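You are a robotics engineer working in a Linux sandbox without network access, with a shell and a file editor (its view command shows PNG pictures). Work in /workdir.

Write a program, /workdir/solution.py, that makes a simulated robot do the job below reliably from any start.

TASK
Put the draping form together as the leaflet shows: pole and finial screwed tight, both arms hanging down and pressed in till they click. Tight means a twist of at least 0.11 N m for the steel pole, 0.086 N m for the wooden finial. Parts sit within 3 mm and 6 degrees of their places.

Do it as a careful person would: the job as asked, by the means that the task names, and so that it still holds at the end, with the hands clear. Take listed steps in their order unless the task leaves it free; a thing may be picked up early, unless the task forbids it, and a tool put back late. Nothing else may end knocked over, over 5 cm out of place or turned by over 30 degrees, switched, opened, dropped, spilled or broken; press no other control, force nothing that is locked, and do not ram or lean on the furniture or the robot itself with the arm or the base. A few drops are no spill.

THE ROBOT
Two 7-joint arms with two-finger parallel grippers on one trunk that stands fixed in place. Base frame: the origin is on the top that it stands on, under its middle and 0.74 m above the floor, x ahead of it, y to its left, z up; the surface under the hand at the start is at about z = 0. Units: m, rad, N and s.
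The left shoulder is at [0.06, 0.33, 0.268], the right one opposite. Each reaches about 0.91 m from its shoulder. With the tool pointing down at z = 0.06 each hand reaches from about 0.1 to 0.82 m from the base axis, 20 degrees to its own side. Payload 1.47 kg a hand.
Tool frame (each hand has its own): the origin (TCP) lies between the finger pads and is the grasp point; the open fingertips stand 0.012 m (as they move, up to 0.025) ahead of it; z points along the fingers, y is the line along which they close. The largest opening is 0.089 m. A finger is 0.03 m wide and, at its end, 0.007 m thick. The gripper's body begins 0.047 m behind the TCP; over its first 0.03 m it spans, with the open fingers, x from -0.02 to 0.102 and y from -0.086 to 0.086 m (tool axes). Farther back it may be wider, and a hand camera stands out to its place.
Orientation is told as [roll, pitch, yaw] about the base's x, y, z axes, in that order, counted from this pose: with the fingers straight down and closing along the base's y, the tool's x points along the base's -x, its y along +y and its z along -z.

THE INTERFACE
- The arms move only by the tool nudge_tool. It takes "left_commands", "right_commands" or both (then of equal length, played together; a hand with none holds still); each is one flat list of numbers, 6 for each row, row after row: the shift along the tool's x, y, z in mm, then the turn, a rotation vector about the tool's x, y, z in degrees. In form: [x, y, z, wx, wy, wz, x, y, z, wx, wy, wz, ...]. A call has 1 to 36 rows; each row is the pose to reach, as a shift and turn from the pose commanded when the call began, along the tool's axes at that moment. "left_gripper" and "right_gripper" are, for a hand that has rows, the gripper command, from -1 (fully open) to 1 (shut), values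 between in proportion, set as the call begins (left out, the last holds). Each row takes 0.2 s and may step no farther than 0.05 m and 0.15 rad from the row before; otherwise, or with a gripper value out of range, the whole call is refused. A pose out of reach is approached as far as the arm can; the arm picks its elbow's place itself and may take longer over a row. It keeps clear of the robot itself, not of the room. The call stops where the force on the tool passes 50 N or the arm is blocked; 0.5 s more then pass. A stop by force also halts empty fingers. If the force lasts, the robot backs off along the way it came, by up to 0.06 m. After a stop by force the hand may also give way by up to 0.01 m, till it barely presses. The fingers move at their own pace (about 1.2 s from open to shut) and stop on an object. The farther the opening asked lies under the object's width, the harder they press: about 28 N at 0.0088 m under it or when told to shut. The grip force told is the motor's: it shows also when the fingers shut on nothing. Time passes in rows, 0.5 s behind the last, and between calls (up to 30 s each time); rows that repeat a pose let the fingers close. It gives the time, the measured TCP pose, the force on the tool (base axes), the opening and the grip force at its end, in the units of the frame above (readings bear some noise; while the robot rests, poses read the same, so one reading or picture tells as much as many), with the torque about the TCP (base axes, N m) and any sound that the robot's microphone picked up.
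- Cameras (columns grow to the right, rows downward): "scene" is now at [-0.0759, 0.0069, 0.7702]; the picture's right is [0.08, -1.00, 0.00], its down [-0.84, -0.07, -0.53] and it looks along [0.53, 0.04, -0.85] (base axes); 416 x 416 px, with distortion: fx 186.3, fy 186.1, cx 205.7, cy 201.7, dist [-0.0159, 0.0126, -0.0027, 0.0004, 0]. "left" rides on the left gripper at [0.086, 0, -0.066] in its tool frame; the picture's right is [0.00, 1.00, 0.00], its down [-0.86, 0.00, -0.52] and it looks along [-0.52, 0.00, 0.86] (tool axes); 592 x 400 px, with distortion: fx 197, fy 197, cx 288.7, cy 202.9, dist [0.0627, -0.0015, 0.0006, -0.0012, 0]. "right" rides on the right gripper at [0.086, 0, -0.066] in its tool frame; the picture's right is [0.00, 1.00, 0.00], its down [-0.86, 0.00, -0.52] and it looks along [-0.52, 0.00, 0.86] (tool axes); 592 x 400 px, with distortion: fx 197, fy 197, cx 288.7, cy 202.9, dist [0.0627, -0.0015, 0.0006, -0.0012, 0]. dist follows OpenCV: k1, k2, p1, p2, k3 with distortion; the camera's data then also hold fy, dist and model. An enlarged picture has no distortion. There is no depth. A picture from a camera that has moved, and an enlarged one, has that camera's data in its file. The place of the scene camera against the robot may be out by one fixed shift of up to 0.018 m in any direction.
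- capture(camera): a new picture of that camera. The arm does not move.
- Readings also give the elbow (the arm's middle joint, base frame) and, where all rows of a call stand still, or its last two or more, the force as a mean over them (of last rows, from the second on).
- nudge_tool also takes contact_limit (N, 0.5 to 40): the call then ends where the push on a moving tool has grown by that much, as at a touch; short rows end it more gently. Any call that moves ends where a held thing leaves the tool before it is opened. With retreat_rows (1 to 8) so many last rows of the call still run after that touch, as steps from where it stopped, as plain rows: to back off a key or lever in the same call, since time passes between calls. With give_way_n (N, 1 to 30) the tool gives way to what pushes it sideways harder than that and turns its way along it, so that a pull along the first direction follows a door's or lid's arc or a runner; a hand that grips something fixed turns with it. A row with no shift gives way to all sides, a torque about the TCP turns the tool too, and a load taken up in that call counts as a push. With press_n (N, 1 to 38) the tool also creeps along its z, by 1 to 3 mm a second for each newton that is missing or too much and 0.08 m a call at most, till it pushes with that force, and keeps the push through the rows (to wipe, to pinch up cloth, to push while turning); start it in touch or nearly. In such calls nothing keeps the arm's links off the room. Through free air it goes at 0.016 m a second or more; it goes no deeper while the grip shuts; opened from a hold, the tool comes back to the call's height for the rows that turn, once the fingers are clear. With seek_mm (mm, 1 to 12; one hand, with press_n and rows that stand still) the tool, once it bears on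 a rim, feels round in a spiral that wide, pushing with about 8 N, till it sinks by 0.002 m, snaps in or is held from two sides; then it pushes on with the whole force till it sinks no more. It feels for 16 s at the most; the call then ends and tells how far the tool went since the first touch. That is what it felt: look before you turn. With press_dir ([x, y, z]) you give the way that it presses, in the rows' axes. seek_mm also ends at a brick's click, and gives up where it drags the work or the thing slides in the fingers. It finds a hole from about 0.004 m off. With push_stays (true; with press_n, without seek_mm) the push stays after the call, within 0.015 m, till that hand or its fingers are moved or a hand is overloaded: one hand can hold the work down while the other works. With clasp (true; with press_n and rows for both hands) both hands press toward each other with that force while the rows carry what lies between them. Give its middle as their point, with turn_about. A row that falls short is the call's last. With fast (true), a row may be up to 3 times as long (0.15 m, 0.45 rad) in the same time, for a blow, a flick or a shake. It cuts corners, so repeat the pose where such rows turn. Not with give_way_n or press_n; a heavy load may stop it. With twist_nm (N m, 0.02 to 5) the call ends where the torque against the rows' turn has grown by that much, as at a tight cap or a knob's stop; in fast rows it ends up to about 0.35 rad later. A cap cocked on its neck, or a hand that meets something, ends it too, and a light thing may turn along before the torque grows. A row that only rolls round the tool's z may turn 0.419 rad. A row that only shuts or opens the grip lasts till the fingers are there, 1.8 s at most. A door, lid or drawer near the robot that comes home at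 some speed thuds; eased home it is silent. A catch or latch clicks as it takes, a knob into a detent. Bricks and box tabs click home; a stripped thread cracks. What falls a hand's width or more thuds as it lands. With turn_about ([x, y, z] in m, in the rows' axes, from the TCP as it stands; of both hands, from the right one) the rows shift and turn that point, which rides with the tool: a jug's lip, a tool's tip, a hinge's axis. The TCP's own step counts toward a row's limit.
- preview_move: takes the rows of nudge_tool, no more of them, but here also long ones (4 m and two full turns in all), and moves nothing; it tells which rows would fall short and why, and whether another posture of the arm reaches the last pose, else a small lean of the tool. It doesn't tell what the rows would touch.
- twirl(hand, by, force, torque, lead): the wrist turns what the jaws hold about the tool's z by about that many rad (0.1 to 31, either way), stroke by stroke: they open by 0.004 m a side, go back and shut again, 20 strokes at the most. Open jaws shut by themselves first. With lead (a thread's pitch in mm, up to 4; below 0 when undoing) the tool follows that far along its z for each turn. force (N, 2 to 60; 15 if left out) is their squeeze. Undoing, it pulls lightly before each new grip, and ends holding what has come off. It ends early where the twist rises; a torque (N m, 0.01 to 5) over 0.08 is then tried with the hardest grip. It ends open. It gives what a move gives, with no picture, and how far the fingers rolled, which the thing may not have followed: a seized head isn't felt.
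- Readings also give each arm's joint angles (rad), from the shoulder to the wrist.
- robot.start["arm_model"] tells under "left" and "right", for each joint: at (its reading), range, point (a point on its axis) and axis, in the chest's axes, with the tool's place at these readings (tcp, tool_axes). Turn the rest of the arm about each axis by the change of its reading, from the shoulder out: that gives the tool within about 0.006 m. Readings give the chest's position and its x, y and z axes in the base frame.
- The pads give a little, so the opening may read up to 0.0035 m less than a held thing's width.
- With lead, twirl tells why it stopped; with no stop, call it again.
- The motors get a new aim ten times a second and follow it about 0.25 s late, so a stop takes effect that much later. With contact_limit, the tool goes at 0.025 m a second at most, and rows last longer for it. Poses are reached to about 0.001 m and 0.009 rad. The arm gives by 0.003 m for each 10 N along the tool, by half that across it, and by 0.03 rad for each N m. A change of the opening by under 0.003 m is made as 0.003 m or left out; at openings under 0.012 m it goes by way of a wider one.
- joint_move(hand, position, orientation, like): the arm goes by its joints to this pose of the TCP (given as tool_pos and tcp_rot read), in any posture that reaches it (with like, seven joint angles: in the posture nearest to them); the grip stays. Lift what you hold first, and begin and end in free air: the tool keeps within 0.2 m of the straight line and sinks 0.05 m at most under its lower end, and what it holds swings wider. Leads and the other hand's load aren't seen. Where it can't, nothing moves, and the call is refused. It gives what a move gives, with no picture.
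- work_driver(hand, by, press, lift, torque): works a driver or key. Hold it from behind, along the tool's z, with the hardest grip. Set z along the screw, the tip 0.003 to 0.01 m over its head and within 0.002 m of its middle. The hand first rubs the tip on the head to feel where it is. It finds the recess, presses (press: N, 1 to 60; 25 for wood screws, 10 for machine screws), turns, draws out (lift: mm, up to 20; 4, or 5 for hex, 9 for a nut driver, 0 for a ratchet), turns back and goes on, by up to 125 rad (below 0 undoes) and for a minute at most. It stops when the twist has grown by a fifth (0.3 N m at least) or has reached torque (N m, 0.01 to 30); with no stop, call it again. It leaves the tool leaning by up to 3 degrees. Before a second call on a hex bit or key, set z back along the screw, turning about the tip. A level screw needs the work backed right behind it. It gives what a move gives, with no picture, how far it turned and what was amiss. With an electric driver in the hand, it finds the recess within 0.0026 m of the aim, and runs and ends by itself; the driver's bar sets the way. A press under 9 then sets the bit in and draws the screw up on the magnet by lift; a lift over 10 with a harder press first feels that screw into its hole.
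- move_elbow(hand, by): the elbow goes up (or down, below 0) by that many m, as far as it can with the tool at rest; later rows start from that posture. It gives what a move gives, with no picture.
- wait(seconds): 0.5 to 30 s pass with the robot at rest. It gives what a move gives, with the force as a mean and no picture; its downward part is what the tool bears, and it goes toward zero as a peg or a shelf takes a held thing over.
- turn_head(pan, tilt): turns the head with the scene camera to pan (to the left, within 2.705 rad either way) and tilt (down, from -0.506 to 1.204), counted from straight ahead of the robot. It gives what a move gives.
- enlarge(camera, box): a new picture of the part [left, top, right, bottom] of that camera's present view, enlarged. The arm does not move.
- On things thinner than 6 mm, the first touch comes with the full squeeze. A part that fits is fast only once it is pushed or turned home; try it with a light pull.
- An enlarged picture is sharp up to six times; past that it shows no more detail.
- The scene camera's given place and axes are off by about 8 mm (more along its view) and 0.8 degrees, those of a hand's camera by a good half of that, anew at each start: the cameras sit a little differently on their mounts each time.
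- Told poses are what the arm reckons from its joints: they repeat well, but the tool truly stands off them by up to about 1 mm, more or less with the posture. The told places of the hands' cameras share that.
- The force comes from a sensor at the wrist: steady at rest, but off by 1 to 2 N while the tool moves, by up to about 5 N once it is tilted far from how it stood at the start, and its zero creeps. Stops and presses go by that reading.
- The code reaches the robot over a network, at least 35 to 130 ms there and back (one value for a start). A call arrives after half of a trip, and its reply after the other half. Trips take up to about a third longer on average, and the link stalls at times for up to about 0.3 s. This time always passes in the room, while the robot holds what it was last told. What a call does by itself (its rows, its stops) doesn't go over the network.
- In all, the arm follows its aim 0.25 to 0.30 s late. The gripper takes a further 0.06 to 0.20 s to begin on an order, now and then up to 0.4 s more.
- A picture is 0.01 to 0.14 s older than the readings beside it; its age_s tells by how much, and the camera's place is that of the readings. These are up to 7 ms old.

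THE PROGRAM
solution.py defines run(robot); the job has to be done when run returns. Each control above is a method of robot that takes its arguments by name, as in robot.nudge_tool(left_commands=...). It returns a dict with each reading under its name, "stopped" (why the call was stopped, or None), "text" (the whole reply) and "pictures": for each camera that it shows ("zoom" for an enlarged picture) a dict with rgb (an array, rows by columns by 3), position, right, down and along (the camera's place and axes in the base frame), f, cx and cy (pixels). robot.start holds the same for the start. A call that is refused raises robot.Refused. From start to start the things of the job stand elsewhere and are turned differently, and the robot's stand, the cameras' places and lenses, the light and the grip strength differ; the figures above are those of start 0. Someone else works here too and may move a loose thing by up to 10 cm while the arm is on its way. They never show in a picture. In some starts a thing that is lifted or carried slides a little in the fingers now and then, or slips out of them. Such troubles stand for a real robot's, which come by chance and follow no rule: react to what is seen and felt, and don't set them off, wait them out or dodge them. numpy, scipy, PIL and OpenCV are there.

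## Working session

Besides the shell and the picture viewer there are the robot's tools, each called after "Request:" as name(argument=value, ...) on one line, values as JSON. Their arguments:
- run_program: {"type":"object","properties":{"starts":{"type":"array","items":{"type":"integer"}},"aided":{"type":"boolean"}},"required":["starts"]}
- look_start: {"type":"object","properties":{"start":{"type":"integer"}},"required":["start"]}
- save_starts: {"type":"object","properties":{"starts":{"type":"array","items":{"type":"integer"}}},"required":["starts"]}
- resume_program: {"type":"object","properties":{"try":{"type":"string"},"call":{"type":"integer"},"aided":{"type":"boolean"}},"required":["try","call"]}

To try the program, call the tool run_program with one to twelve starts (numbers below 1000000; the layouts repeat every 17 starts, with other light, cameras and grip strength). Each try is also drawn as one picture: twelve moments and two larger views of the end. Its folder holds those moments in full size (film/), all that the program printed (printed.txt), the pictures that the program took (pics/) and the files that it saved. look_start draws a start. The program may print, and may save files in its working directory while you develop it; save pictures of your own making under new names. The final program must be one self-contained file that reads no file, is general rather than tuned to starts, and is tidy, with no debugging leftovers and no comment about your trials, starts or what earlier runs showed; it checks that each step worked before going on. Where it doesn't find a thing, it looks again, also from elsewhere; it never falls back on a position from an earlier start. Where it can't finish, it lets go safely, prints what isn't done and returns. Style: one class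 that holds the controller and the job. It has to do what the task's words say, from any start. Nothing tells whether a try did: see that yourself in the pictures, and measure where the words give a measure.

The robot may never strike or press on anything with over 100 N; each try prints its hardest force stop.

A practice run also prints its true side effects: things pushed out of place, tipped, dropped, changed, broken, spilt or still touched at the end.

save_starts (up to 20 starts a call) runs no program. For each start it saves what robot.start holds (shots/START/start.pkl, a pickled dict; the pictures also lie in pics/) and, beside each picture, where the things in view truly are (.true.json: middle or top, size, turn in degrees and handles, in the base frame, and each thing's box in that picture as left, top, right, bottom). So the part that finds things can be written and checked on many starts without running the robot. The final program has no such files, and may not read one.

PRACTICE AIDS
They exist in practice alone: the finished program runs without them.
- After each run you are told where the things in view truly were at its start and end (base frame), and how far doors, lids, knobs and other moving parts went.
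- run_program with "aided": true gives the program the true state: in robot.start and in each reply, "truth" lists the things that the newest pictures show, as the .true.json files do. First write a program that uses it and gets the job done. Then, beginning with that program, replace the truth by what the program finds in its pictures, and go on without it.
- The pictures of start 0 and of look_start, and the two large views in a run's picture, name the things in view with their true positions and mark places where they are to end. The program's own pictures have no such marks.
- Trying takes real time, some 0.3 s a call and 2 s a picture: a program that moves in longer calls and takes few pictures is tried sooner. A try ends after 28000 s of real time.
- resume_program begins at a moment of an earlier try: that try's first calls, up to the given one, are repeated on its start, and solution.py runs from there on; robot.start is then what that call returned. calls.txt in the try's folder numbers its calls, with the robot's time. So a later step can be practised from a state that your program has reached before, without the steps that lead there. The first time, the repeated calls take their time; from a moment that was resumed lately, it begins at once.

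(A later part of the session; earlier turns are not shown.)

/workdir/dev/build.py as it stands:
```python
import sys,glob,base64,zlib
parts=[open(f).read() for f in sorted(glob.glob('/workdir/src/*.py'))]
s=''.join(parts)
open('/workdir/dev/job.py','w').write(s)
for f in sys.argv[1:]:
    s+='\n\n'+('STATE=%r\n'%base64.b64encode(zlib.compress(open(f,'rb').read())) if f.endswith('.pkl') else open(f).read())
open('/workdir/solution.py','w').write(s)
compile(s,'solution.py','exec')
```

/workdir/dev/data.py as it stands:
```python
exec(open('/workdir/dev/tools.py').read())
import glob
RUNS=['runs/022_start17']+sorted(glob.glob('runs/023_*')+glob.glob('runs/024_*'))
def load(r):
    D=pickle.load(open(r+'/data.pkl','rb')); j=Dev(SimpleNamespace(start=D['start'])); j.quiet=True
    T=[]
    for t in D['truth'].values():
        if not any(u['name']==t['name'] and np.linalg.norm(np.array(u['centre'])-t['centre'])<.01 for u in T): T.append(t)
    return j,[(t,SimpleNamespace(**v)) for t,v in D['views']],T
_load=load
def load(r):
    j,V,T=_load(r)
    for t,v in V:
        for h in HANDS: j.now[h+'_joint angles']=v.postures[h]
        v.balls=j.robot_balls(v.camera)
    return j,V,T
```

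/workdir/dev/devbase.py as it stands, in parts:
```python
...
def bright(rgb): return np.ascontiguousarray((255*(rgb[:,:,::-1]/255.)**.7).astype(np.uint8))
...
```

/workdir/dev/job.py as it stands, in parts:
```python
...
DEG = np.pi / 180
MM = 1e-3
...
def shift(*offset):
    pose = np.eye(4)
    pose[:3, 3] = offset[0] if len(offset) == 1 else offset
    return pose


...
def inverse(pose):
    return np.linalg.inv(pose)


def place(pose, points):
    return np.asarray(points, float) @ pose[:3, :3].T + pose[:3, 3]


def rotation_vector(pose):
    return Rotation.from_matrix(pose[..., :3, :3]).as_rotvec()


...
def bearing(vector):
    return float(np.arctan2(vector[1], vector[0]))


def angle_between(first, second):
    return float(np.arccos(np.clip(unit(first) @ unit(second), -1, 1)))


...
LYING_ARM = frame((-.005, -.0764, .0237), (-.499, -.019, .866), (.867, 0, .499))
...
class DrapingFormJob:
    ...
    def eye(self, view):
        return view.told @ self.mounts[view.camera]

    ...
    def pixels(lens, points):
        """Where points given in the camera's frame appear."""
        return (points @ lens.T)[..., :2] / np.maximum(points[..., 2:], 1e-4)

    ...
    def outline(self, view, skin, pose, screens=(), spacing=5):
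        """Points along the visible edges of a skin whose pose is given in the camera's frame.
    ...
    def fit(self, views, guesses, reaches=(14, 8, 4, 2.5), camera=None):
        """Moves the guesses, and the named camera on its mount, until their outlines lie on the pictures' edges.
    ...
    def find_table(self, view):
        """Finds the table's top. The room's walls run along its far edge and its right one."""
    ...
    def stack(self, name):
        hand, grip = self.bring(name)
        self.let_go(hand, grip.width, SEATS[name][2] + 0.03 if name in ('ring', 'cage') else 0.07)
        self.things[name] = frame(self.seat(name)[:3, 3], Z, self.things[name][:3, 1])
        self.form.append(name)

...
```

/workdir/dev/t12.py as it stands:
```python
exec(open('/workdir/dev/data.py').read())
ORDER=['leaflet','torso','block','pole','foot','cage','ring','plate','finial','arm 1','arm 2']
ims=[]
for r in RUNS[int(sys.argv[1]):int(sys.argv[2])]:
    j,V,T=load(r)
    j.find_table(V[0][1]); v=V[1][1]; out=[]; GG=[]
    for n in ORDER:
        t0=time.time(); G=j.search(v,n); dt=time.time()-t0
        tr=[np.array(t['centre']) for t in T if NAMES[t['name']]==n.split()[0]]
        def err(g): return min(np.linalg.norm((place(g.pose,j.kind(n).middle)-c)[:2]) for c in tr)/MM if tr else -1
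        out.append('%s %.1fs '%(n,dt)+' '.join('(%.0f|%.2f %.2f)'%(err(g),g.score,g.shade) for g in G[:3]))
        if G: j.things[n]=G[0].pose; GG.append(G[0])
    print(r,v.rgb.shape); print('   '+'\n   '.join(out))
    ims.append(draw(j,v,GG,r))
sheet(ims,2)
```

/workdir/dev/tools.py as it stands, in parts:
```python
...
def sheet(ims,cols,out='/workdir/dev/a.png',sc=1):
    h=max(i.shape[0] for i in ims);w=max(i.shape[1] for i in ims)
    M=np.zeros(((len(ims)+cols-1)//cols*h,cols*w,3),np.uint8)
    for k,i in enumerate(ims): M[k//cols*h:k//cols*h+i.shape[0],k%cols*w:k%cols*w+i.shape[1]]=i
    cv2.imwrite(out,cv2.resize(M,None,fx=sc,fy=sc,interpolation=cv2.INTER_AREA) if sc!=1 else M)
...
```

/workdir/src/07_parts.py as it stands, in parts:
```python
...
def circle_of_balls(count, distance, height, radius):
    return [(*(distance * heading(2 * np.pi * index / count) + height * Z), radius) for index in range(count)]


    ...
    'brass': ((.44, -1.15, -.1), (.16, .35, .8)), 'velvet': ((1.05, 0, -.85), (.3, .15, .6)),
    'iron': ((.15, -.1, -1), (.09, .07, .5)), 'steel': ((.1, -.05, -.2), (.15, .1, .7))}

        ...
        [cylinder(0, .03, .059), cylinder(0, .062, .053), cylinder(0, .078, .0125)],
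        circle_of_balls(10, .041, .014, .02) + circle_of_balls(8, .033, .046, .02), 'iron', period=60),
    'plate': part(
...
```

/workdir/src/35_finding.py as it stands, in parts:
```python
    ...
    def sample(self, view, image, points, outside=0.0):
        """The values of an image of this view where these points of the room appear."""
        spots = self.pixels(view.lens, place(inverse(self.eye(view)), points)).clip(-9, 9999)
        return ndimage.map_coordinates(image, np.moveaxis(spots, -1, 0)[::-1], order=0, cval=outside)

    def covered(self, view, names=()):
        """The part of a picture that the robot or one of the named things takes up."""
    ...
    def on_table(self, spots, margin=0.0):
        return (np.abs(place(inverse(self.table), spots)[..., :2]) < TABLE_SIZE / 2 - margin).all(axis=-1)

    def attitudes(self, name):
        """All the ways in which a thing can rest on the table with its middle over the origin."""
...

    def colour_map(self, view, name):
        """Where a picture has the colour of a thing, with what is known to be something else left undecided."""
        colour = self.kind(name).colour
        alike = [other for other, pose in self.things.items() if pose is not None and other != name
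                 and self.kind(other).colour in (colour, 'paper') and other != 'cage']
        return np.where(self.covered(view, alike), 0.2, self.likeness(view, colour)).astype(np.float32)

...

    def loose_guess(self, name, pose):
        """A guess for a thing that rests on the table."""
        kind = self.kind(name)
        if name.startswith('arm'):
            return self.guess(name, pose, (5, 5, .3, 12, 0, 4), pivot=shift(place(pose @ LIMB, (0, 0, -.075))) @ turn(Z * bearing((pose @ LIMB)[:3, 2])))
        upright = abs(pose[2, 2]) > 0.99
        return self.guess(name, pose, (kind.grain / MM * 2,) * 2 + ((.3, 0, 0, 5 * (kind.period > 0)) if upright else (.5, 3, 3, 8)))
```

View /workdir/dev/a.png

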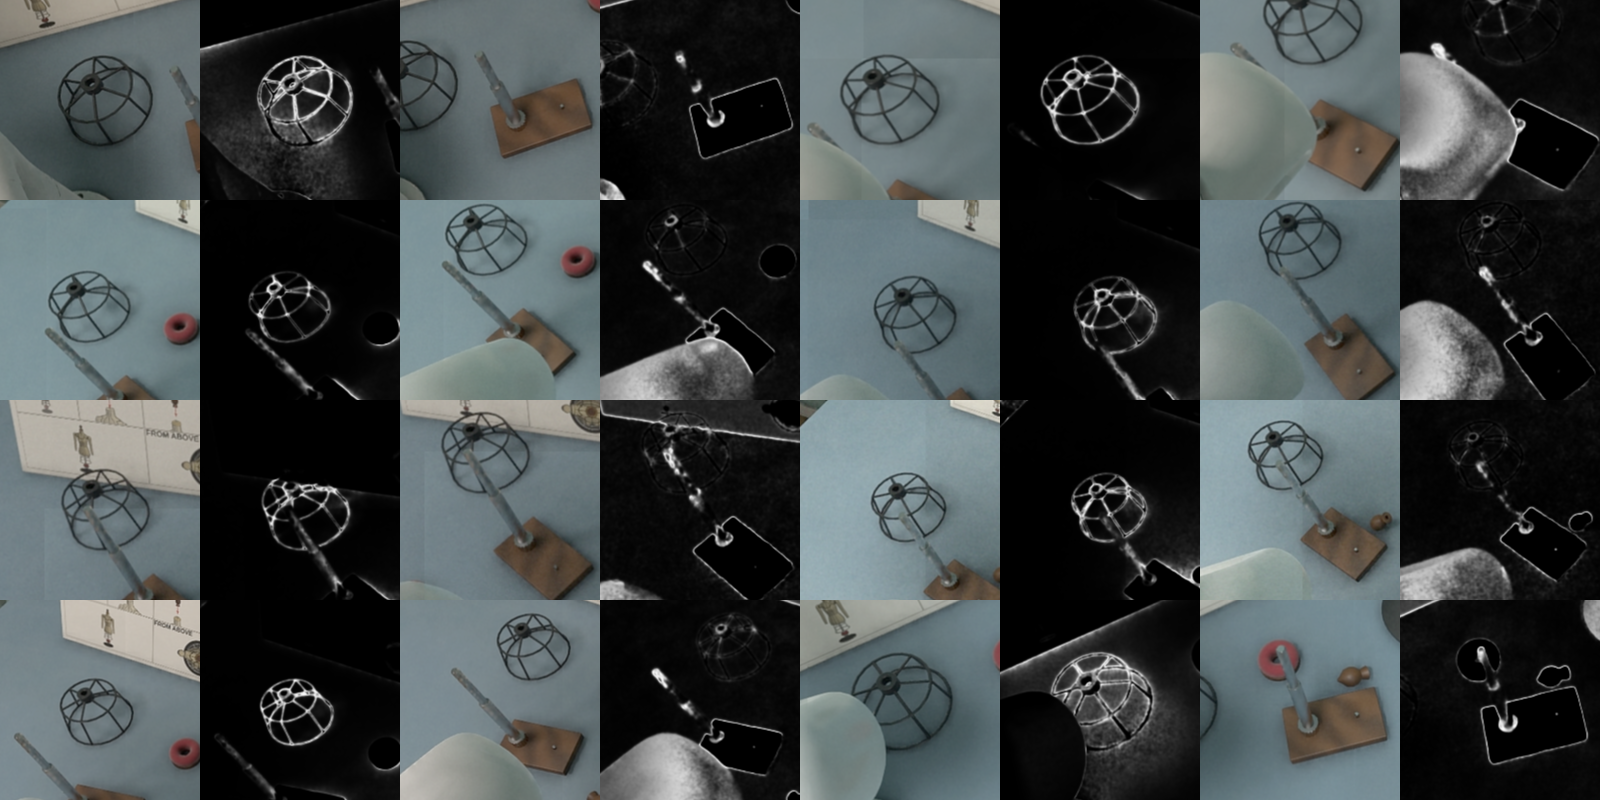

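```bash
cd /workdir; python3 - <<'E'
s=open('src/35_finding.py').read()
a=s.index("    def colour_map(")
s=s[:a]+'''    def colour_map(self, view, name, scale):
        """Where a picture looks like a thing; what is known to be something else is left undecided.

        Bare steel has little colour of its own, so it has to stand out from what is round it as well."""
        colour = self.kind(name).colour
        likeness = self.likeness(view, colour)
        if colour == 'steel':
            around = cv2.medianBlur(view.rgb, 2 * int(np.clip(0.02 * scale, 2, 60)) + 1)
            step = np.log(cv2.GaussianBlur(view.rgb.astype(np.float32), (0, 0), 0.8) + 4) - np.log(around + np.float32(4))
            likeness *= 1 - np.exp(-((step[..., 0] - step[..., 2]) / 0.13) ** 2 - (step[..., 1] / 0.22) ** 2)
        others = [other for other, pose in self.things.items() if pose is not None and other != name
                  and self.kind(other).colour in (colour, 'paper') and self.kind(other).colour != 'steel']
        return np.where(self.covered(view, others), 0.2, likeness).astype(np.float32)

    def placements(self, view, name, colours, spots, blur):
        """Poses at these spots of the table in which a thing matches the colours and the edges, the best first."""
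        kind, inward, found = self.kind(name), inverse(self.eye(view)), []
        soft = cv2.GaussianBlur(cv2.dilate(colours, np.ones((int(blur) + 1,) * 2)), (0, 0), blur / 2)
        wide = cv2.dilate(soft, np.ones((int(blur * (1 + 2 * kind.radius / kind.grain)),) * 2))
        spots = spots[self.sample(view, wide, spots + kind.middle[2] * Z * (len(kind.rests) == 1)) > 0.4]
        for attitude in self.attitudes(name):
            left = spots
            for number, least in ((3, 0.15), (12, 0.25), (48, 0.3)):
                shade = self.sample(view, soft, left[:, None] + place(attitude, kind.samples[:number]), 0.2).mean(axis=1)
                left, shade = left[shade > least], shade[shade > least]
            for _ in range(3):
                if not len(left):
                    break
                best = left[shade.argmax()]
                near = np.linalg.norm(left - best, axis=1) < 0.08
                tried = np.flatnonzero(near)[np.argsort(-shade[near])[:200]]
                edge, share, normals = self.outline(view, kind.skin, inward @ shift(best) @ attitude, spacing=3 * blur)
                if len(edge) > 8:
                    ends = place(attitude, kind.skin.edges[edge, :2])
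                    points = place(inward, (ends[:, 0] + share[:, None] * (ends[:, 1] - ends[:, 0]))[:, None] + left[tried])
                    contrast = self.contrast(view, self.pixels(view.lens, points), normals, blur)
                    merit = shade[tried] * np.minimum(contrast / 0.4, 1).mean(axis=0)
                    found.append((merit.max(), shift(left[tried[merit.argmax()]]) @ attitude))
                left, shade = left[~near], shade[~near]
        return [pose for _, pose in sorted(found, key=lambda item: -item[0])]

    def search(self, view, name, middle=(0.3, 0, 0), reach=0.75):
        """Guesses at where a thing lies within reach of a point of the table, the best first."""
        kind = self.kind(name)
        scale = view.lens[0, 0] / np.linalg.norm(self.eye(view)[:3, 3] - middle)
        blur = float(np.clip(np.rint(0.6 * kind.grain * scale), 1, 12))
        colours = self.colour_map(view, name, scale)
        steps = np.arange(-reach, reach, kind.grain)
        spots = np.stack(np.meshgrid(steps + middle[0], steps + middle[1], [0]), -1).reshape(-1, 3)
        guesses = [self.loose_guess(name, pose) for pose in self.perches(name)]
        for pose in self.placements(view, name, colours, spots[self.on_table(spots)], blur):
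            rivals = [guess for guess in guesses
                      if np.linalg.norm(place(guess.pose, kind.middle) - place(pose, kind.middle)) < 0.6 * kind.radius]
            if len(guesses) < 12 and len(rivals) < 4 and all(
                    np.linalg.norm(rotation_vector(inverse(rival.pose) @ pose)) > 0.5 for rival in rivals):
                guesses.append(self.loose_guess(name, pose))
        for guess in guesses:
            self.fit([view], [guess], [max(step * blur, 2.5) for step in (4, 2.5, 1.5, 0.8, 0)])
            guess.merit = guess.score * self.distinctness(view, guess, colours, blur)
        return sorted(guesses, key=lambda guess: -guess.merit)

    def distinctness(self, view, guess, colours, blur):
        """How much more a picture has a thing's colour within the guess's outline than just outside it."""
        kind, inward = self.kind(guess.names[0]), inverse(self.eye(view)) @ guess.pose
        mask = np.zeros(colours.shape, np.uint8)
        corners = self.pixels(view.lens, place(inward, kind.points)).clip(-9999, 9999)
        cv2.fillConvexPoly(mask, cv2.convexHull(corners.astype(np.int32)), 1)
        rim = cv2.dilate(mask, np.ones((int(8 * blur) + 1,) * 2)) > cv2.dilate(mask, np.ones((int(2 * blur) + 1,) * 2))
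        inside = self.sample(view, cv2.dilate(colours, np.ones((3, 3))), place(guess.pose, kind.samples), 0.2).mean()
        return np.sqrt(max(inside - colours[rim].sum() / max(rim.sum(), 1), 0))

    def perches(self, name):
        """Poses of a thing that stands on another one: the pole on either peg of its block."""
        if name != 'pole' or self.things.get('block') is None:
            return []
        return [self.things['block'] @ shift(along, 0, .016) for along in (-.03, .03)]

'''+s[s.index("    def loose_guess("):]
open('src/35_finding.py','w').write(s)
s=open('src/07_parts.py').read()
s=s.replace("circle_of_balls(8, .033, .046, .02), 'iron', period=60)","circle_of_balls(8, .033, .046, .02), period=60)")
s=s.replace("'steel': ((.1, -.05, -.2), (.15, .1, .7))","'steel': ((.1, -.06, -.4), (.14, .1, .9))")
open('src/07_parts.py','w').write(s)
s=open('dev/t12.py').read()
s=s.replace("g.shade","g.merit")
open('dev/t12.py','w').write(s)
E
python3 dev/build.py; python3 dev/t12.py 0 4
```

```text
runs/022_start17 (534, 1185, 3)
   leaflet 0.7s (16|0.81 0.68) (34|0.67 0.39) (102|0.37 0.26)
   torso 0.8s (16|0.84 0.69) (24|0.51 0.45) (17|0.49 0.43)
   block 0.4s (11|0.96 0.81) (25|0.37 0.25) (9|0.29 0.22)
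   pole 5.5s (18|0.93 0.71) (10|0.89 0.70) (289|0.76 0.47)
   foot 0.1s (15|0.99 0.87) (85|0.28 0.10) (89|0.20 0.09)
   cage 1.2s (9|0.94 0.78) (9|0.67 0.51) (99|0.34 0.14)
   ring 0.1s (13|0.98 0.85) (8|0.92 0.84)
   plate 0.1s (18|0.91 0.66) (14|0.87 0.61)
   finial 0.3s (12|0.95 0.88) (7|0.99 0.86) (10|0.87 0.78)
   arm 1 1.0s (22|0.93 0.83) (10|0.78 0.60) (22|0.65 0.57)
   arm 2 0.7s (10|0.78 0.60) (15|0.76 0.56) (17|0.70 0.55)
runs/023_start18 (642, 1248, 3)
   leaflet 0.6s (26|0.45 0.30) (163|0.39 0.26) (119|0.46 0.25)
   torso 0.8s (14|0.85 0.72) (14|0.85 0.71) (14|0.47 0.37)
   block 0.4s (22|0.84 0.40) (18|0.35 0.18) (18|0.33 0.15)
   pole 4.5s (323|0.70 0.43) (863|0.61 0.42) (334|0.60 0.38)
   foot 0.1s (19|0.81 0.69) (93|0.19 0.05) (58|0.14 0.05)
   cage 0.7s (28|0.97 0.70) (28|0.71 0.52) (822|0.22 0.10)
   ring 0.1s (24|0.72 0.60) (19|0.67 0.59)
   plate 0.1s (16|0.98 0.78) (15|0.85 0.69)
   finial 0.9s (16|0.84 0.62) (16|0.78 0.57) (13|0.41 0.30)
   arm 1 0.9s (13|0.92 0.79) (20|0.86 0.76) (21|0.57 0.49)
   arm 2 0.6s (16|0.71 0.45) (21|0.62 0.40) (9|0.65 0.39)
runs/023_start21 (522, 1224, 3)
   leaflet 0.5s (38|0.63 0.45) (179|0.45 0.30) (182|0.36 0.20)
   torso 0.8s (16|0.90 0.71) (17|0.85 0.64) (28|0.41 0.33)
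   block 0.0s 
   pole 5.0s (129|0.91 0.70) (34|0.89 0.65) (114|0.62 0.45)
   foot 0.1s (18|0.89 0.77) (74|0.19 0.08) (113|0.15 0.06)
   cage 1.2s (25|0.91 0.76) (25|0.67 0.51) (106|0.26 0.15)
   ring 0.1s (21|0.76 0.67) (24|0.68 0.57)
   plate 0.1s (16|0.97 0.78) (17|0.85 0.70)
   finial 0.5s (84|0.80 0.43) (236|0.46 0.26) (87|0.38 0.25)
   arm 1 0.9s (16|0.97 0.83) (23|0.87 0.77) (16|0.91 0.77)
   arm 2 0.9s (23|0.87 0.78) (16|0.91 0.77) (23|0.62 0.54)
runs/023_start23 (567, 1248, 3)
   leaflet 0.6s (34|0.87 0.65) (202|0.41 0.28) (69|0.46 0.27)
   torso 0.9s (20|0.83 0.71) (22|0.77 0.64) (20|0.47 0.36)
   block 0.4s (22|0.64 0.46) (28|0.31 0.19) (30|0.32 0.19)
   pole 4.6s (9|0.89 0.56) (75|0.79 0.53) (146|0.74 0.40)
   foot 0.1s (20|0.86 0.65) (68|0.20 0.08)
   cage 0.9s (26|0.77 0.64) (27|0.62 0.46) (114|0.34 0.16)
   ring 0.1s (30|0.72 0.62) (21|0.67 0.58)
   plate 0.1s (19|0.93 0.72) (21|0.70 0.54)
   finial 1.0s (524|0.57 0.35) (522|0.52 0.33) (520|0.52 0.30)
   arm 1 1.3s (19|0.91 0.77) (15|0.86 0.77) (12|0.85 0.74)
   arm 2 1.0s (15|0.86 0.77) (18|0.88 0.74) (21|0.63 0.56)
```

View /workdir/dev/a.png

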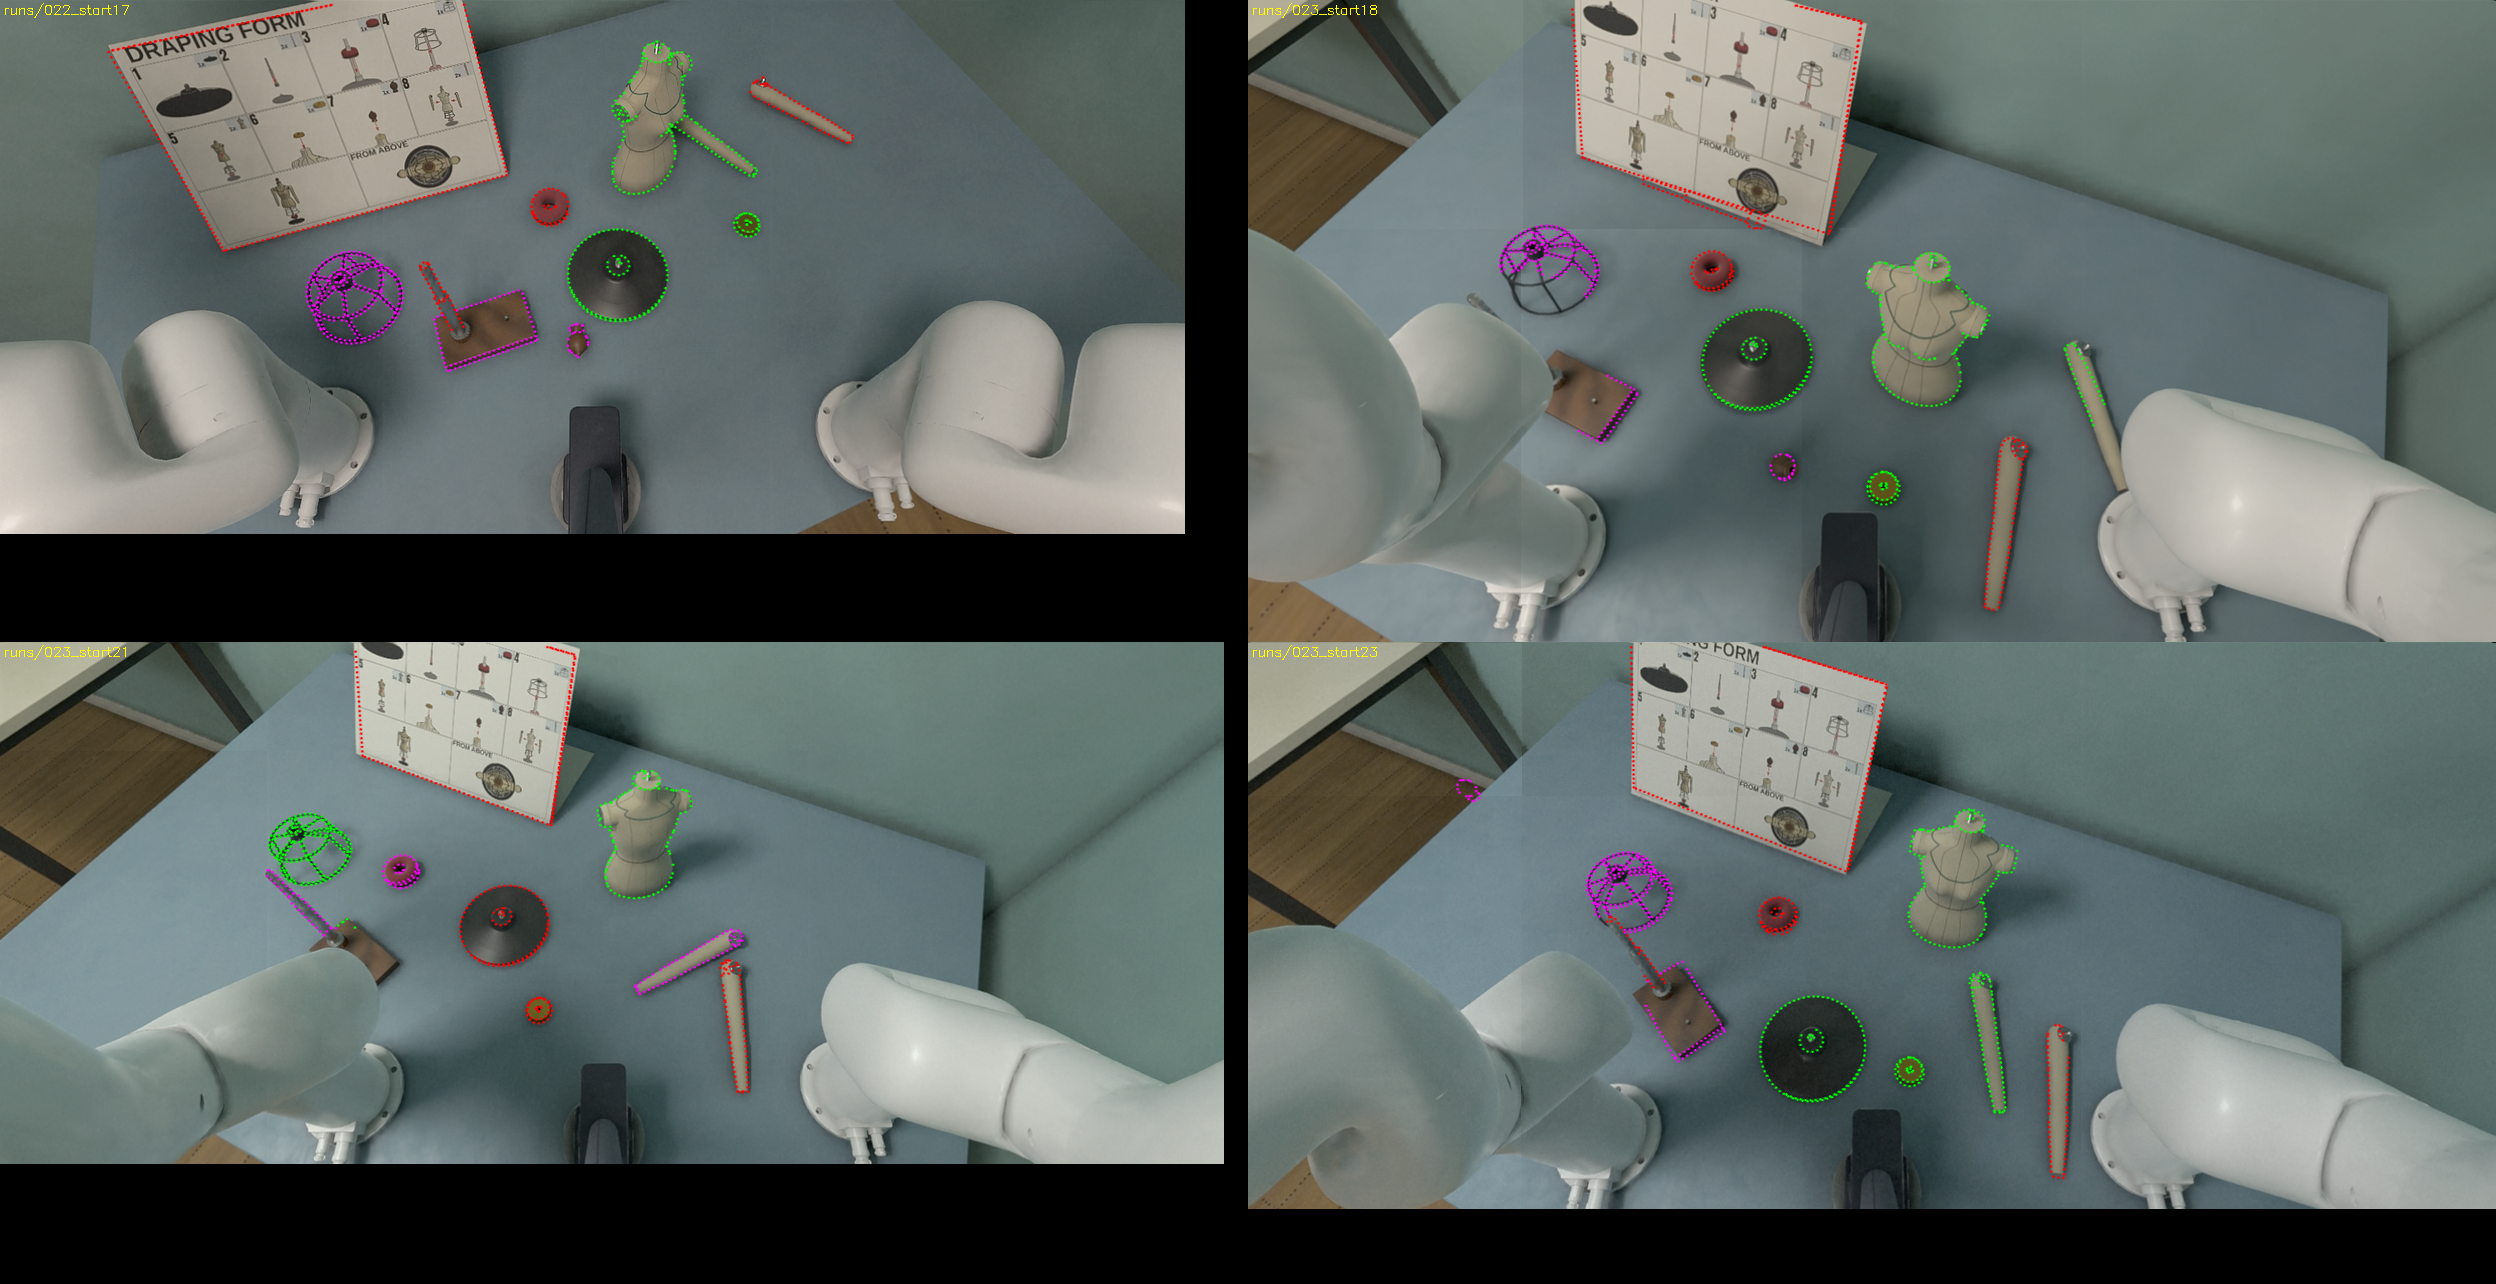

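```bash
cd /workdir; cat > dev/t14.py <<'E'
exec(open('/workdir/dev/data.py').read())
import collections
R=collections.defaultdict(list); ims=[]
for r in RUNS[int(sys.argv[1])::2]:
    j,V,T=load(r); j.find_table(V[0][1])
    for tag,v in V[2:]:
        if tag=='sweep': continue
        t=min([t for t in T if NAMES[t['name']]==tag],key=lambda t:np.linalg.norm(j.pixels(v.lens,place(inverse(j.eye(v)),t['centre']))-(296,200)))
        j.things={}
        for n in (['block','pole'] if tag=='pole' else [tag]):
            c=np.array(t['centre'] if n==tag else [u for u in T if NAMES[u['name']]==n][0]['centre'])
            G=j.search(v,n,c*(1,1,0),.08)
            if not G: R[n].append(r[-2:]+':none'); continue
            g=G[0]; j.things[n]=g.pose
            d=place(g.pose,j.kind(n).middle)-c
            extra=''
            if n in('ring','plate','finial','pole'): extra=' t%.0f'%(angle_between(g.pose[:3,2],Z)/DEG)+('/%.0f'%t['tilt'] if n=='finial' else '')
            if n=='torso': extra=' y%.0f'%((bearing(g.pose[:3,0])/DEG-t['yaw']+180)%360-180)
            if n=='arm': extra=' y%.0f r%.0f'%((bearing((g.pose@inverse(LYING_ARM))[:3,0])/DEG-t['yaw']+180)%360-180,angle_between(g.pose[:3,2],Z)/DEG)
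            R[n].append('%s:%.0f%s %.2f(%.2f)'%(r[-2:],np.linalg.norm(d[:2])/MM,extra,g.merit,G[1].merit if len(G)>1 else 0))
for k,v in R.items(): print(k,' | '.join(v))
E
(python3 dev/t14.py 0 > /tmp/a0 & python3 dev/t14.py 1 > /tmp/a1; wait); cat /tmp/a0 /tmp/a1 | sort
```

```text
arm 17:5 y-0 r19 0.74(0.70) | 17:5 y-1 r31 0.61(0.52) | 21:8 y-0 r33 0.64(0.57) | 21:6 y-1 r23 0.75(0.68) | 24:74 y-1 r31 0.72(0.65) | 24:6 y-0 r29 0.69(0.66) | 33:9 y-3 r33 0.65(0.49) | 33:2 y-0 r30 0.70(0.66) | 20:9 y0 r27 0.70(0.66) | 20:7 y-3 r27 0.63(0.62) | 25:9 y0 r31 0.77(0.67) | 25:9 y-0 r23 0.74(0.66) | 29:72 y-16 r28 0.69(0.63) | 29:4 y0 r19 0.70(0.67) | 32:12 y-1 r22 0.70(0.67) | 32:7 y0 r21 0.75(0.69)
arm 18:20 y-2 r26 0.41(0.32) | 18:7 y-0 r31 0.53(0.43) | 23:105 y13 r29 0.61(0.56) | 23:112 y-13 r17 0.68(0.68) | 30:7 y-0 r26 0.66(0.59) | 30:8 y0 r30 0.66(0.60) | 19:8 y0 r33 0.75(0.72) | 22:8 y-0 r28 0.67(0.65) | 27:3 y-1 r31 0.76(0.66) | 27:3 y-0 r32 0.72(0.64) | 31:5 y-1 r23 0.70(0.70)
block 17:2 0.76(0.21) | 21:4 0.57(0.25) | 24:2 0.44(0.18) | 33:none | 20:none | 25:4 0.56(0.21) | 29:5 0.77(0.22) | 32:5 0.63(0.24)
block 18:4 0.80(0.16) | 23:9 0.72(0.26) | 30:none | 19:4 0.44(0.20) | 22:3 0.49(0.18) | 27:10 0.37(0.20) | 31:7 0.55(0.25)
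cage 17:5 0.66(0.42) | 21:3 0.80(0.55) | 33:3 0.51(0.43) | 20:5 0.46(0.41) | 25:4 0.82(0.62) | 29:3 0.63(0.37) | 32:5 0.76(0.12)
cage 18:3 0.63(0.40) | 23:8 0.55(0.37) | 30:5 0.65(0.38) | 19:3 0.59(0.42) | 22:0 0.70(0.52) | 27:10 0.43(0.33) | 31:6 0.60(0.43)
finial 17:3 t80/80 0.76(0.50) | 21:3 t80/80 0.69(0.50) | 24:3 t80/133 0.61(0.59) | 33:3 t79/78 0.71(0.40) | 20:5 t80/80 0.63(0.42) | 25:4 t133/133 0.74(0.58) | 29:7 t133/133 0.55(0.42) | 32:4 t133/133 0.72(0.43)
finial 18:3 t133/133 0.77(0.63) | 23:11 t0/79 0.33(0.29) | 30:5 t133/133 0.59(0.42) | 19:9 t0/80 0.47(0.40) | 22:2 t134/133 0.67(0.54) | 27:9 t80/80 0.44(0.38) | 31:7 t133/133 0.57(0.49)
foot 17:4 0.80(0.03) | 21:4 0.78(0.02) | 24:2 0.55(0.00) | 33:5 0.44(0.06) | 20:10 0.42(0.08) | 25:4 0.59(0.03) | 29:6 0.39(0.00) | 32:6 0.59(0.01)
foot 18:4 0.80(0.02) | 23:10 0.47(0.00) | 30:4 0.67(0.02) | 19:9 0.51(0.00) | 22:6 0.48(0.01) | 27:1 0.63(0.02) | 31:4 0.66(0.00)
leaflet 17:11 0.46(0.27) | 20:12 0.63(0.21) | 32:14 0.47(0.24)
leaflet 19:20 0.51(0.22) | 22:23 0.56(0.25) | 27:21 0.62(0.20) | 31:22 0.49(0.29)
plate 17:4 t0 0.62(0.41) | 21:4 t0 0.70(0.43) | 24:2 t0 0.62(0.39) | 33:none | 20:9 t0 0.67(0.48) | 25:4 t0 0.62(0.39) | 29:2 t0 0.67(0.30) | 32:3 t180 0.61(0.61)
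plate 18:4 t0 0.68(0.41) | 23:7 t0 0.65(0.50) | 30:4 t0 0.65(0.64) | 19:8 t0 0.71(0.53) | 22:7 t0 0.72(0.43) | 27:3 t0 0.72(0.51) | 31:4 t0 0.76(0.44)
pole 17:19 t0 0.51(0.50) | 21:3 t0 0.79(0.74) | 24:7 t0 0.76(0.73) | 33:6 t0 0.65(0.38) | 20:7 t0 0.68(0.36) | 25:8 t0 0.76(0.73) | 29:9 t0 0.67(0.63) | 32:3 t0 0.70(0.69)
pole 18:10 t0 0.75(0.72) | 23:9 t0 0.57(0.55) | 30:15 t0 0.72(0.39) | 19:3 t0 0.85(0.79) | 22:3 t0 0.83(0.75) | 27:8 t0 0.80(0.60) | 31:17 t0 0.76(0.66)
ring 17:4 t0 0.80(0.61) | 21:3 t0 0.66(0.59) | 24:2 t0 0.58(0.37) | 33:6 t0 0.54(0.39) | 20:6 t180 0.46(0.38) | 25:3 t0 0.67(0.51) | 29:5 t0 0.60(0.36) | 32:4 t0 0.73(0.61)
ring 18:4 t0 0.63(0.51) | 23:8 t0 0.58(0.40) | 30:7 t0 0.48(0.37) | 19:5 t180 0.54(0.53) | 22:4 t0 0.58(0.52) | 27:2 t0 0.69(0.54) | 31:7 t0 0.53(0.51)
torso 17:4 y1 0.58(0.58) | 21:7 y-0 0.42(0.37) | 24:4 y0 0.61(0.55) | 33:7 y-13 0.38(0.35) | 20:10 y-1 0.51(0.39) | 25:1 y-180 0.65(0.63) | 29:3 y0 0.67(0.56) | 32:5 y179 0.54(0.53)
torso 18:40 y146 0.15(0.00) | 23:7 y-0 0.54(0.25) | 30:6 y1 0.38(0.30) | 19:9 y-0 0.55(0.48) | 22:9 y-1 0.49(0.44) | 27:2 y0 0.70(0.69) | 31:5 y-178 0.55(0.38)
```

```bash
cd /workdir; cat > dev/t15.py <<'E'
exec(open('/workdir/dev/data.py').read())
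ims=[]
for key,tag,col in (('33','pole','wood'),('20','pole','wood'),('30','pole','wood'),('33','plate','brass'),('18','torso','linen'),('23','finial','wood')):
    r=[r for r in RUNS if r.endswith(key)][-1]
    j,V,T=load(r); v=[v for t,v in V if t==tag][0]
    L=j.likeness(v,col)
    t=[t for t in T if NAMES[t['name']]==('block' if tag=='pole' else tag)][0]; u=j.pixels(v.lens,place(inverse(j.eye(v)),np.array(t['centre'])+(.008,.008,0))).astype(int)
    print(key,tag,v.tints[u[1],u[0]].round(2),v.rgb[u[1],u[0]],np.median(v.rgb.reshape(-1,3),0))
    ims+=[bright(v.rgb),cv2.cvtColor((255*L).astype(np.uint8),cv2.COLOR_GRAY2BGR)]
sheet(ims,4,sc=.7)
E
python3 dev/t15.py
```

```text
33 pole [ 0.31 -0.19 -0.43] [74 63 53] [ 99. 113. 116.]
20 pole [ 0.39 -0.2  -0.3 ] [54 47 41] [71. 88. 93.]
30 pole [ 0.31 -0.16 -0.64] [69 62 55] [ 96. 116. 122.]
33 plate [ 0.54 -0.43 -0.34] [60 41 27] [85. 96. 98.]
18 torso [-0.11 -0.22 -0.12] [42 58 48] [68. 78. 78.]
23 finial [ 0.55 -0.43 -0.6 ] [47 35 24] [57. 76. 83.]
```

View /workdir/dev/a.png

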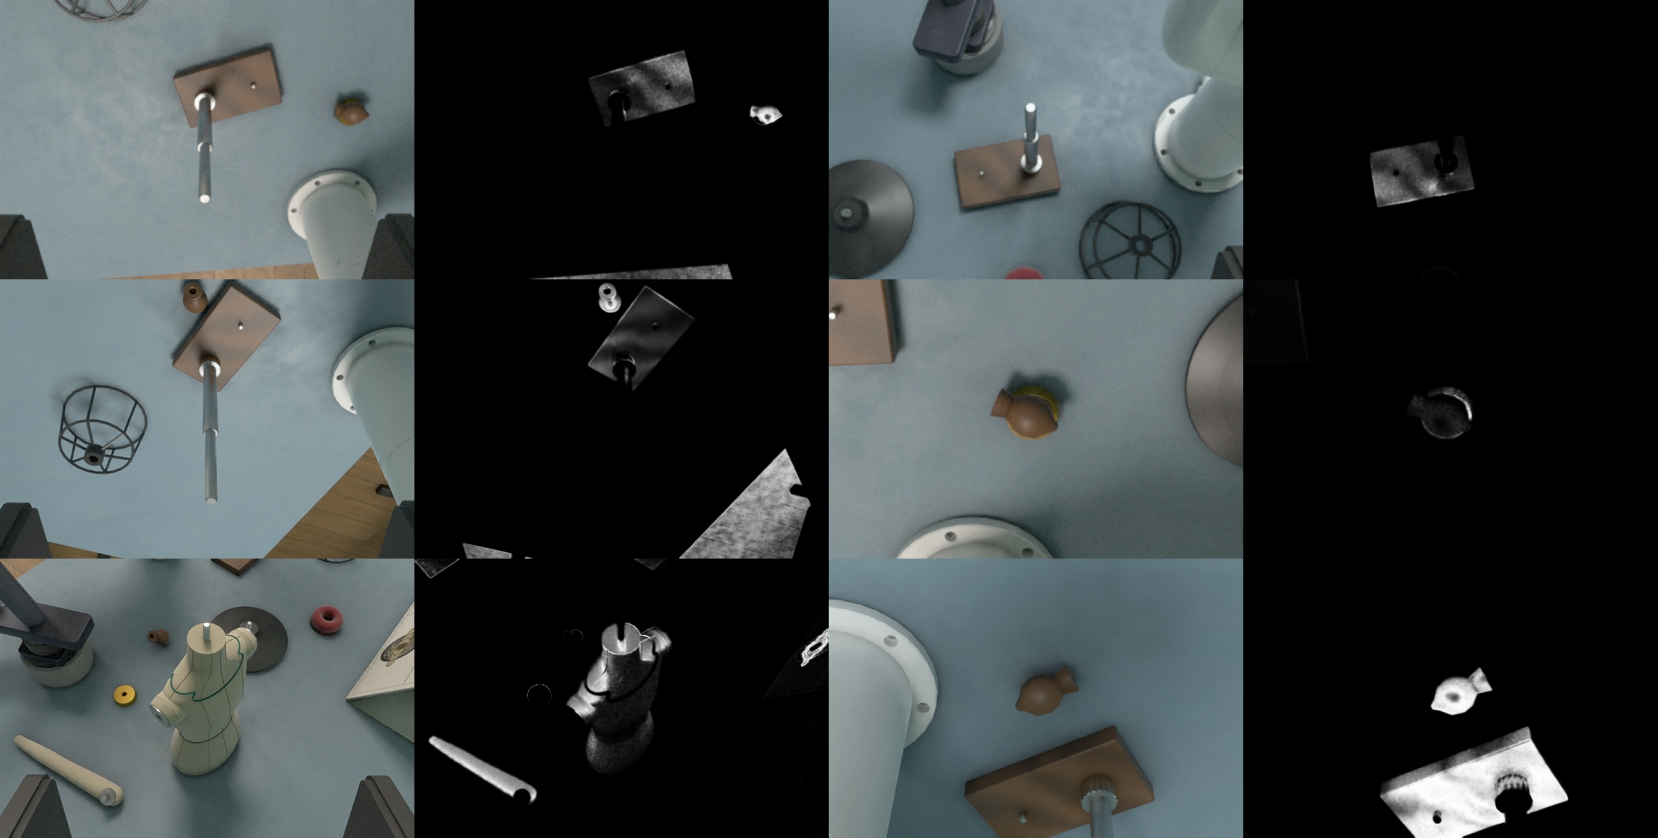

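```bash
cd /workdir; cat runs/017_start9/log.txt | cut -c1-220 | tail -22; cat runs/018_start9/log.txt | cut -c1-260 | tail -30; grep -h -A12 "twirl" runs/018_start9/replies.txt | cut -c1-200 | head -50; tail -25 runs/021_start9/log.txt | cut -c1-200
```

```text
[526 #334] lowered finial 6.187 [0.2 -0.1 0] [0.07 -0.02 0.01] [-0.3337 0.3662]
[526 #334] MARK finial_on
[594 #335] twirl None 17.63 [316.10 -85.50 461.70]
[661 #336] twirl None 16.58 [315.60 -84.30 461.10]
[661 #336] MARK finial_twirled
[665 #339] 0 0.01 [0.1 -0.4 0.1] [-0.3 0.6 -0.8] []
[666 #340] 1 0 [0.1 -0.3 0] [-0.3 0.8 -0.8] []
[667 #341] 2 0.01 [0 -0.4 0] [-0.3 0.7 -0.7] []
[668 #342] 3 0 [0.3 -0.4 0] [-0.3 0.7 -0.7] []
[669 #343] 4 0.01 [0 -0.3 0] [-0.1 0.7 -0.8] []
[670 #344] 5 0.02 [0.1 -0.4 -0.1] [-0.1 0.7 -0.6] []
[671 #345] 6 0.01 [-0.1 -0.3 -0.1] [0.1 0.5 -0.5] []
[672 #346] 7 0 [0.20 -1.00 -0.10] [-0.1 0.9 -0.7] []
[673 #347] 8 0.02 [0 -0.5 0.1] [-0.2 0.5 -0.6] []
[674 #348] 9 0.02 [0 -0.4 0] [0 0.5 -0.6] []
[675 #349] 10 0.01 [0.3 -0.5 -0.1] [-0.1 0.9 -0.6] []
[676 #350] 11 0.02 [0 -0.3 0] [0 0.7 -0.6] []
[677 #351] 12 0 [0.50 -1.00 -0.20] [-0.1 0.8 -0.7] []
[678 #352] 13 0.02 [0.1 -0.3 0.2] [0 0.5 -0.5] []
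[679 #353] 14 0.02 [0.2 -0.4 0.1] [0 0.5 -0.5] []
[680 #354] 15 0.02 [0.2 -0.5 0.2] [-0.1 0.8 -0.8] []
[680 #354] MARK tight
[681 #356] finial at 0.9802 [1.48 1.03 1.04]
[709 #357] twirl the twist at the wrist rose to the torque asked for 2.566 [315.40 -85.00 461.50]
[709 #358] finial at 0.279 [-0.5338 0.0355 0.3809]
[709 #358] MARK a
[712 #361] 0 0.15 [-1.40 -0.50 2.80] [2.00 0.30 -1.10] []
[713 #362] 1 0.19 [-1.90 -0.80 3.30] [2.90 0.70 -1.90] []
[714 #363] 2 0.22 [-2.40 -0.30 3.20] [3.00 -0.10 -1.50] []
[715 #364] 3 0.2 [-2.40 -0.60 3.10] [3.10 0.20 -1.50] []
[716 #365] 4 0.18 [-2.10 -1.40 0.70] [2.70 1.30 -1.90] []
[717 #366] 5 0.24 [-2.60 -1.40 0.90] [3.70 1.20 -2.00] []
[718 #367] 6 0.24 [-2.70 -1.60 0.70] [3.80 1.40 -2.40] []
[719 #368] 7 0.25 [-2.60 -2.00 0.80] [3.60 1.70 -2.50] []
[720 #369] 8 0.28 [-2.70 -2.10 0.40] [4.20 1.80 -3.00] []
[721 #370] 9 0.27 [-2.80 -1.80 0.30] [4.10 1.60 -2.80] []
[722 #371] 10 0.27 [-2.30 -1.70 0.00] [3.90 1.70 -2.80] []
[723 #372] 11 0.21 [-2.00 -1.70 0.10] [3.10 1.50 -2.60] []
[724 #373] 12 0.21 [-2.40 -2.40 0.80] [3.20 2.30 -3.00] []
[725 #374] 13 0.25 [-2.50 -2.10 0.50] [3.60 1.80 -2.80] []
[726 #375] 14 0.28 [-2.60 -1.70 0.50] [3.90 1.60 -2.70] []
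[727 #376] 15 0.27 [-2.20 -1.30 0.30] [4.00 1.30 -2.70] []
[727 #376] MARK tight
#357 twirl {'hand': 'right', 'by': 31, 'force': 60, 'torque': 0.07, 'lead': 1.0}
time_s: 708.6
left_tool_pos: [0.3322, -0.0114, 0.3518]
left_tcp_rot: [0.004, 1.22, 1.363]
left_force: [-0.4, 0.4, -0.6]
left_mean force: [-0.36, 0.52, -0.6]
left_torque: [-0.16, -0.03, 0.02]
left_grip_width: 0.0
left_finger_force: 19.5
left_joint angles: [-0.541, -0.585, 0.749, 2.447, 1.564, 1.663, -2.028]
left_elbow: [-0.0331, 0.2331, 0.5342]
right_tool_pos: [0.3154, -0.085, 0.4615]
right_tcp_rot: [-0.005, -0.017, 1.266]
[828 #454]   squeeze 15.9 12.2 9.9 -4.994 [0.26 2.97 -15.90] False
[829 #455]   squeeze 16.63 13.55 10.8 -5.897 [0.26 3.70 -16.63] True
[830 #456]   relax 8.276 6.076
[831 #457]   relax 4.644 3.303
[832 #458]   relax 2.517 1.119
[833 #459]   relax 0.716 0.3911
[833 #459] pressed True [-0.53 -0.07 -1.39]
[838 #464] upper 0.7849 277 [1.64 1.84 -0.10] [-0.6144 0.1822 -0.5994]
[838 #464] MARK arm1
[838 #464]   pressing right 2.876 1.967 -180 0 51
[838 #464]   best left 32 32 0.6933 [-0.37 -0.57 -0.35 1.70 -0.20 1.98 -1.53]
[846 #466]   best right 24 13 1.763 [0.28 -0.24 0.37 1.44 0.09 1.93 -2.18]
[850 #471] upper 0.7397 495 [-1.38 -0.62 0.07] [-0.2819 0.127 0.4117]
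[866 #477] spun -180 [0.1 -0.8 0.1] [0.1 0.01 0.03]
[868 #480] upper 0.765 485 [-0.2585 -0.7682 -0.0116] [0.9649 0.048 0.0584]
[870 #481]   best right 2 1 0.6822 [-0.34 0.03 0.63 2.37 -0.13 1.08 -0.20]
[874 #485] close look arm 2 0.8511 199 [1.02 -0.65 0.06]
[875 #487] close look arm 2 0.8342 223 [-0.1751 -0.2473 0.0786]
[880 #490] closed arm 2 0.0233 23.9 [0.70 -0.60 2.80] [0.75 -0.05 -1.45]
[882 #491] lifted arm 2 0.0233 [-0.1 -0.6 -0.3]
[882 #492] load arm 2 0.8378 241 [0.6411 0.6354 -0.3567] [2.06 0.29 -0.79]
[882 #492]   hand over 42 [2.76 2.78 2.80 2.82]
[886 #495] load arm 2 0.8249 235 [-0.2766 0.1177 -0.124] [0.2469 -0.0747 -0.1298]
[887 #496]   best left 1 1 1.252 [0.51 0.89 0.11 1.56 2.31 1.69 -1.52]
[889 #497] refused it found no way there; nothing moved [0.46 0.61 -0.06 1.32 2.26 2.00 -1.31]
```

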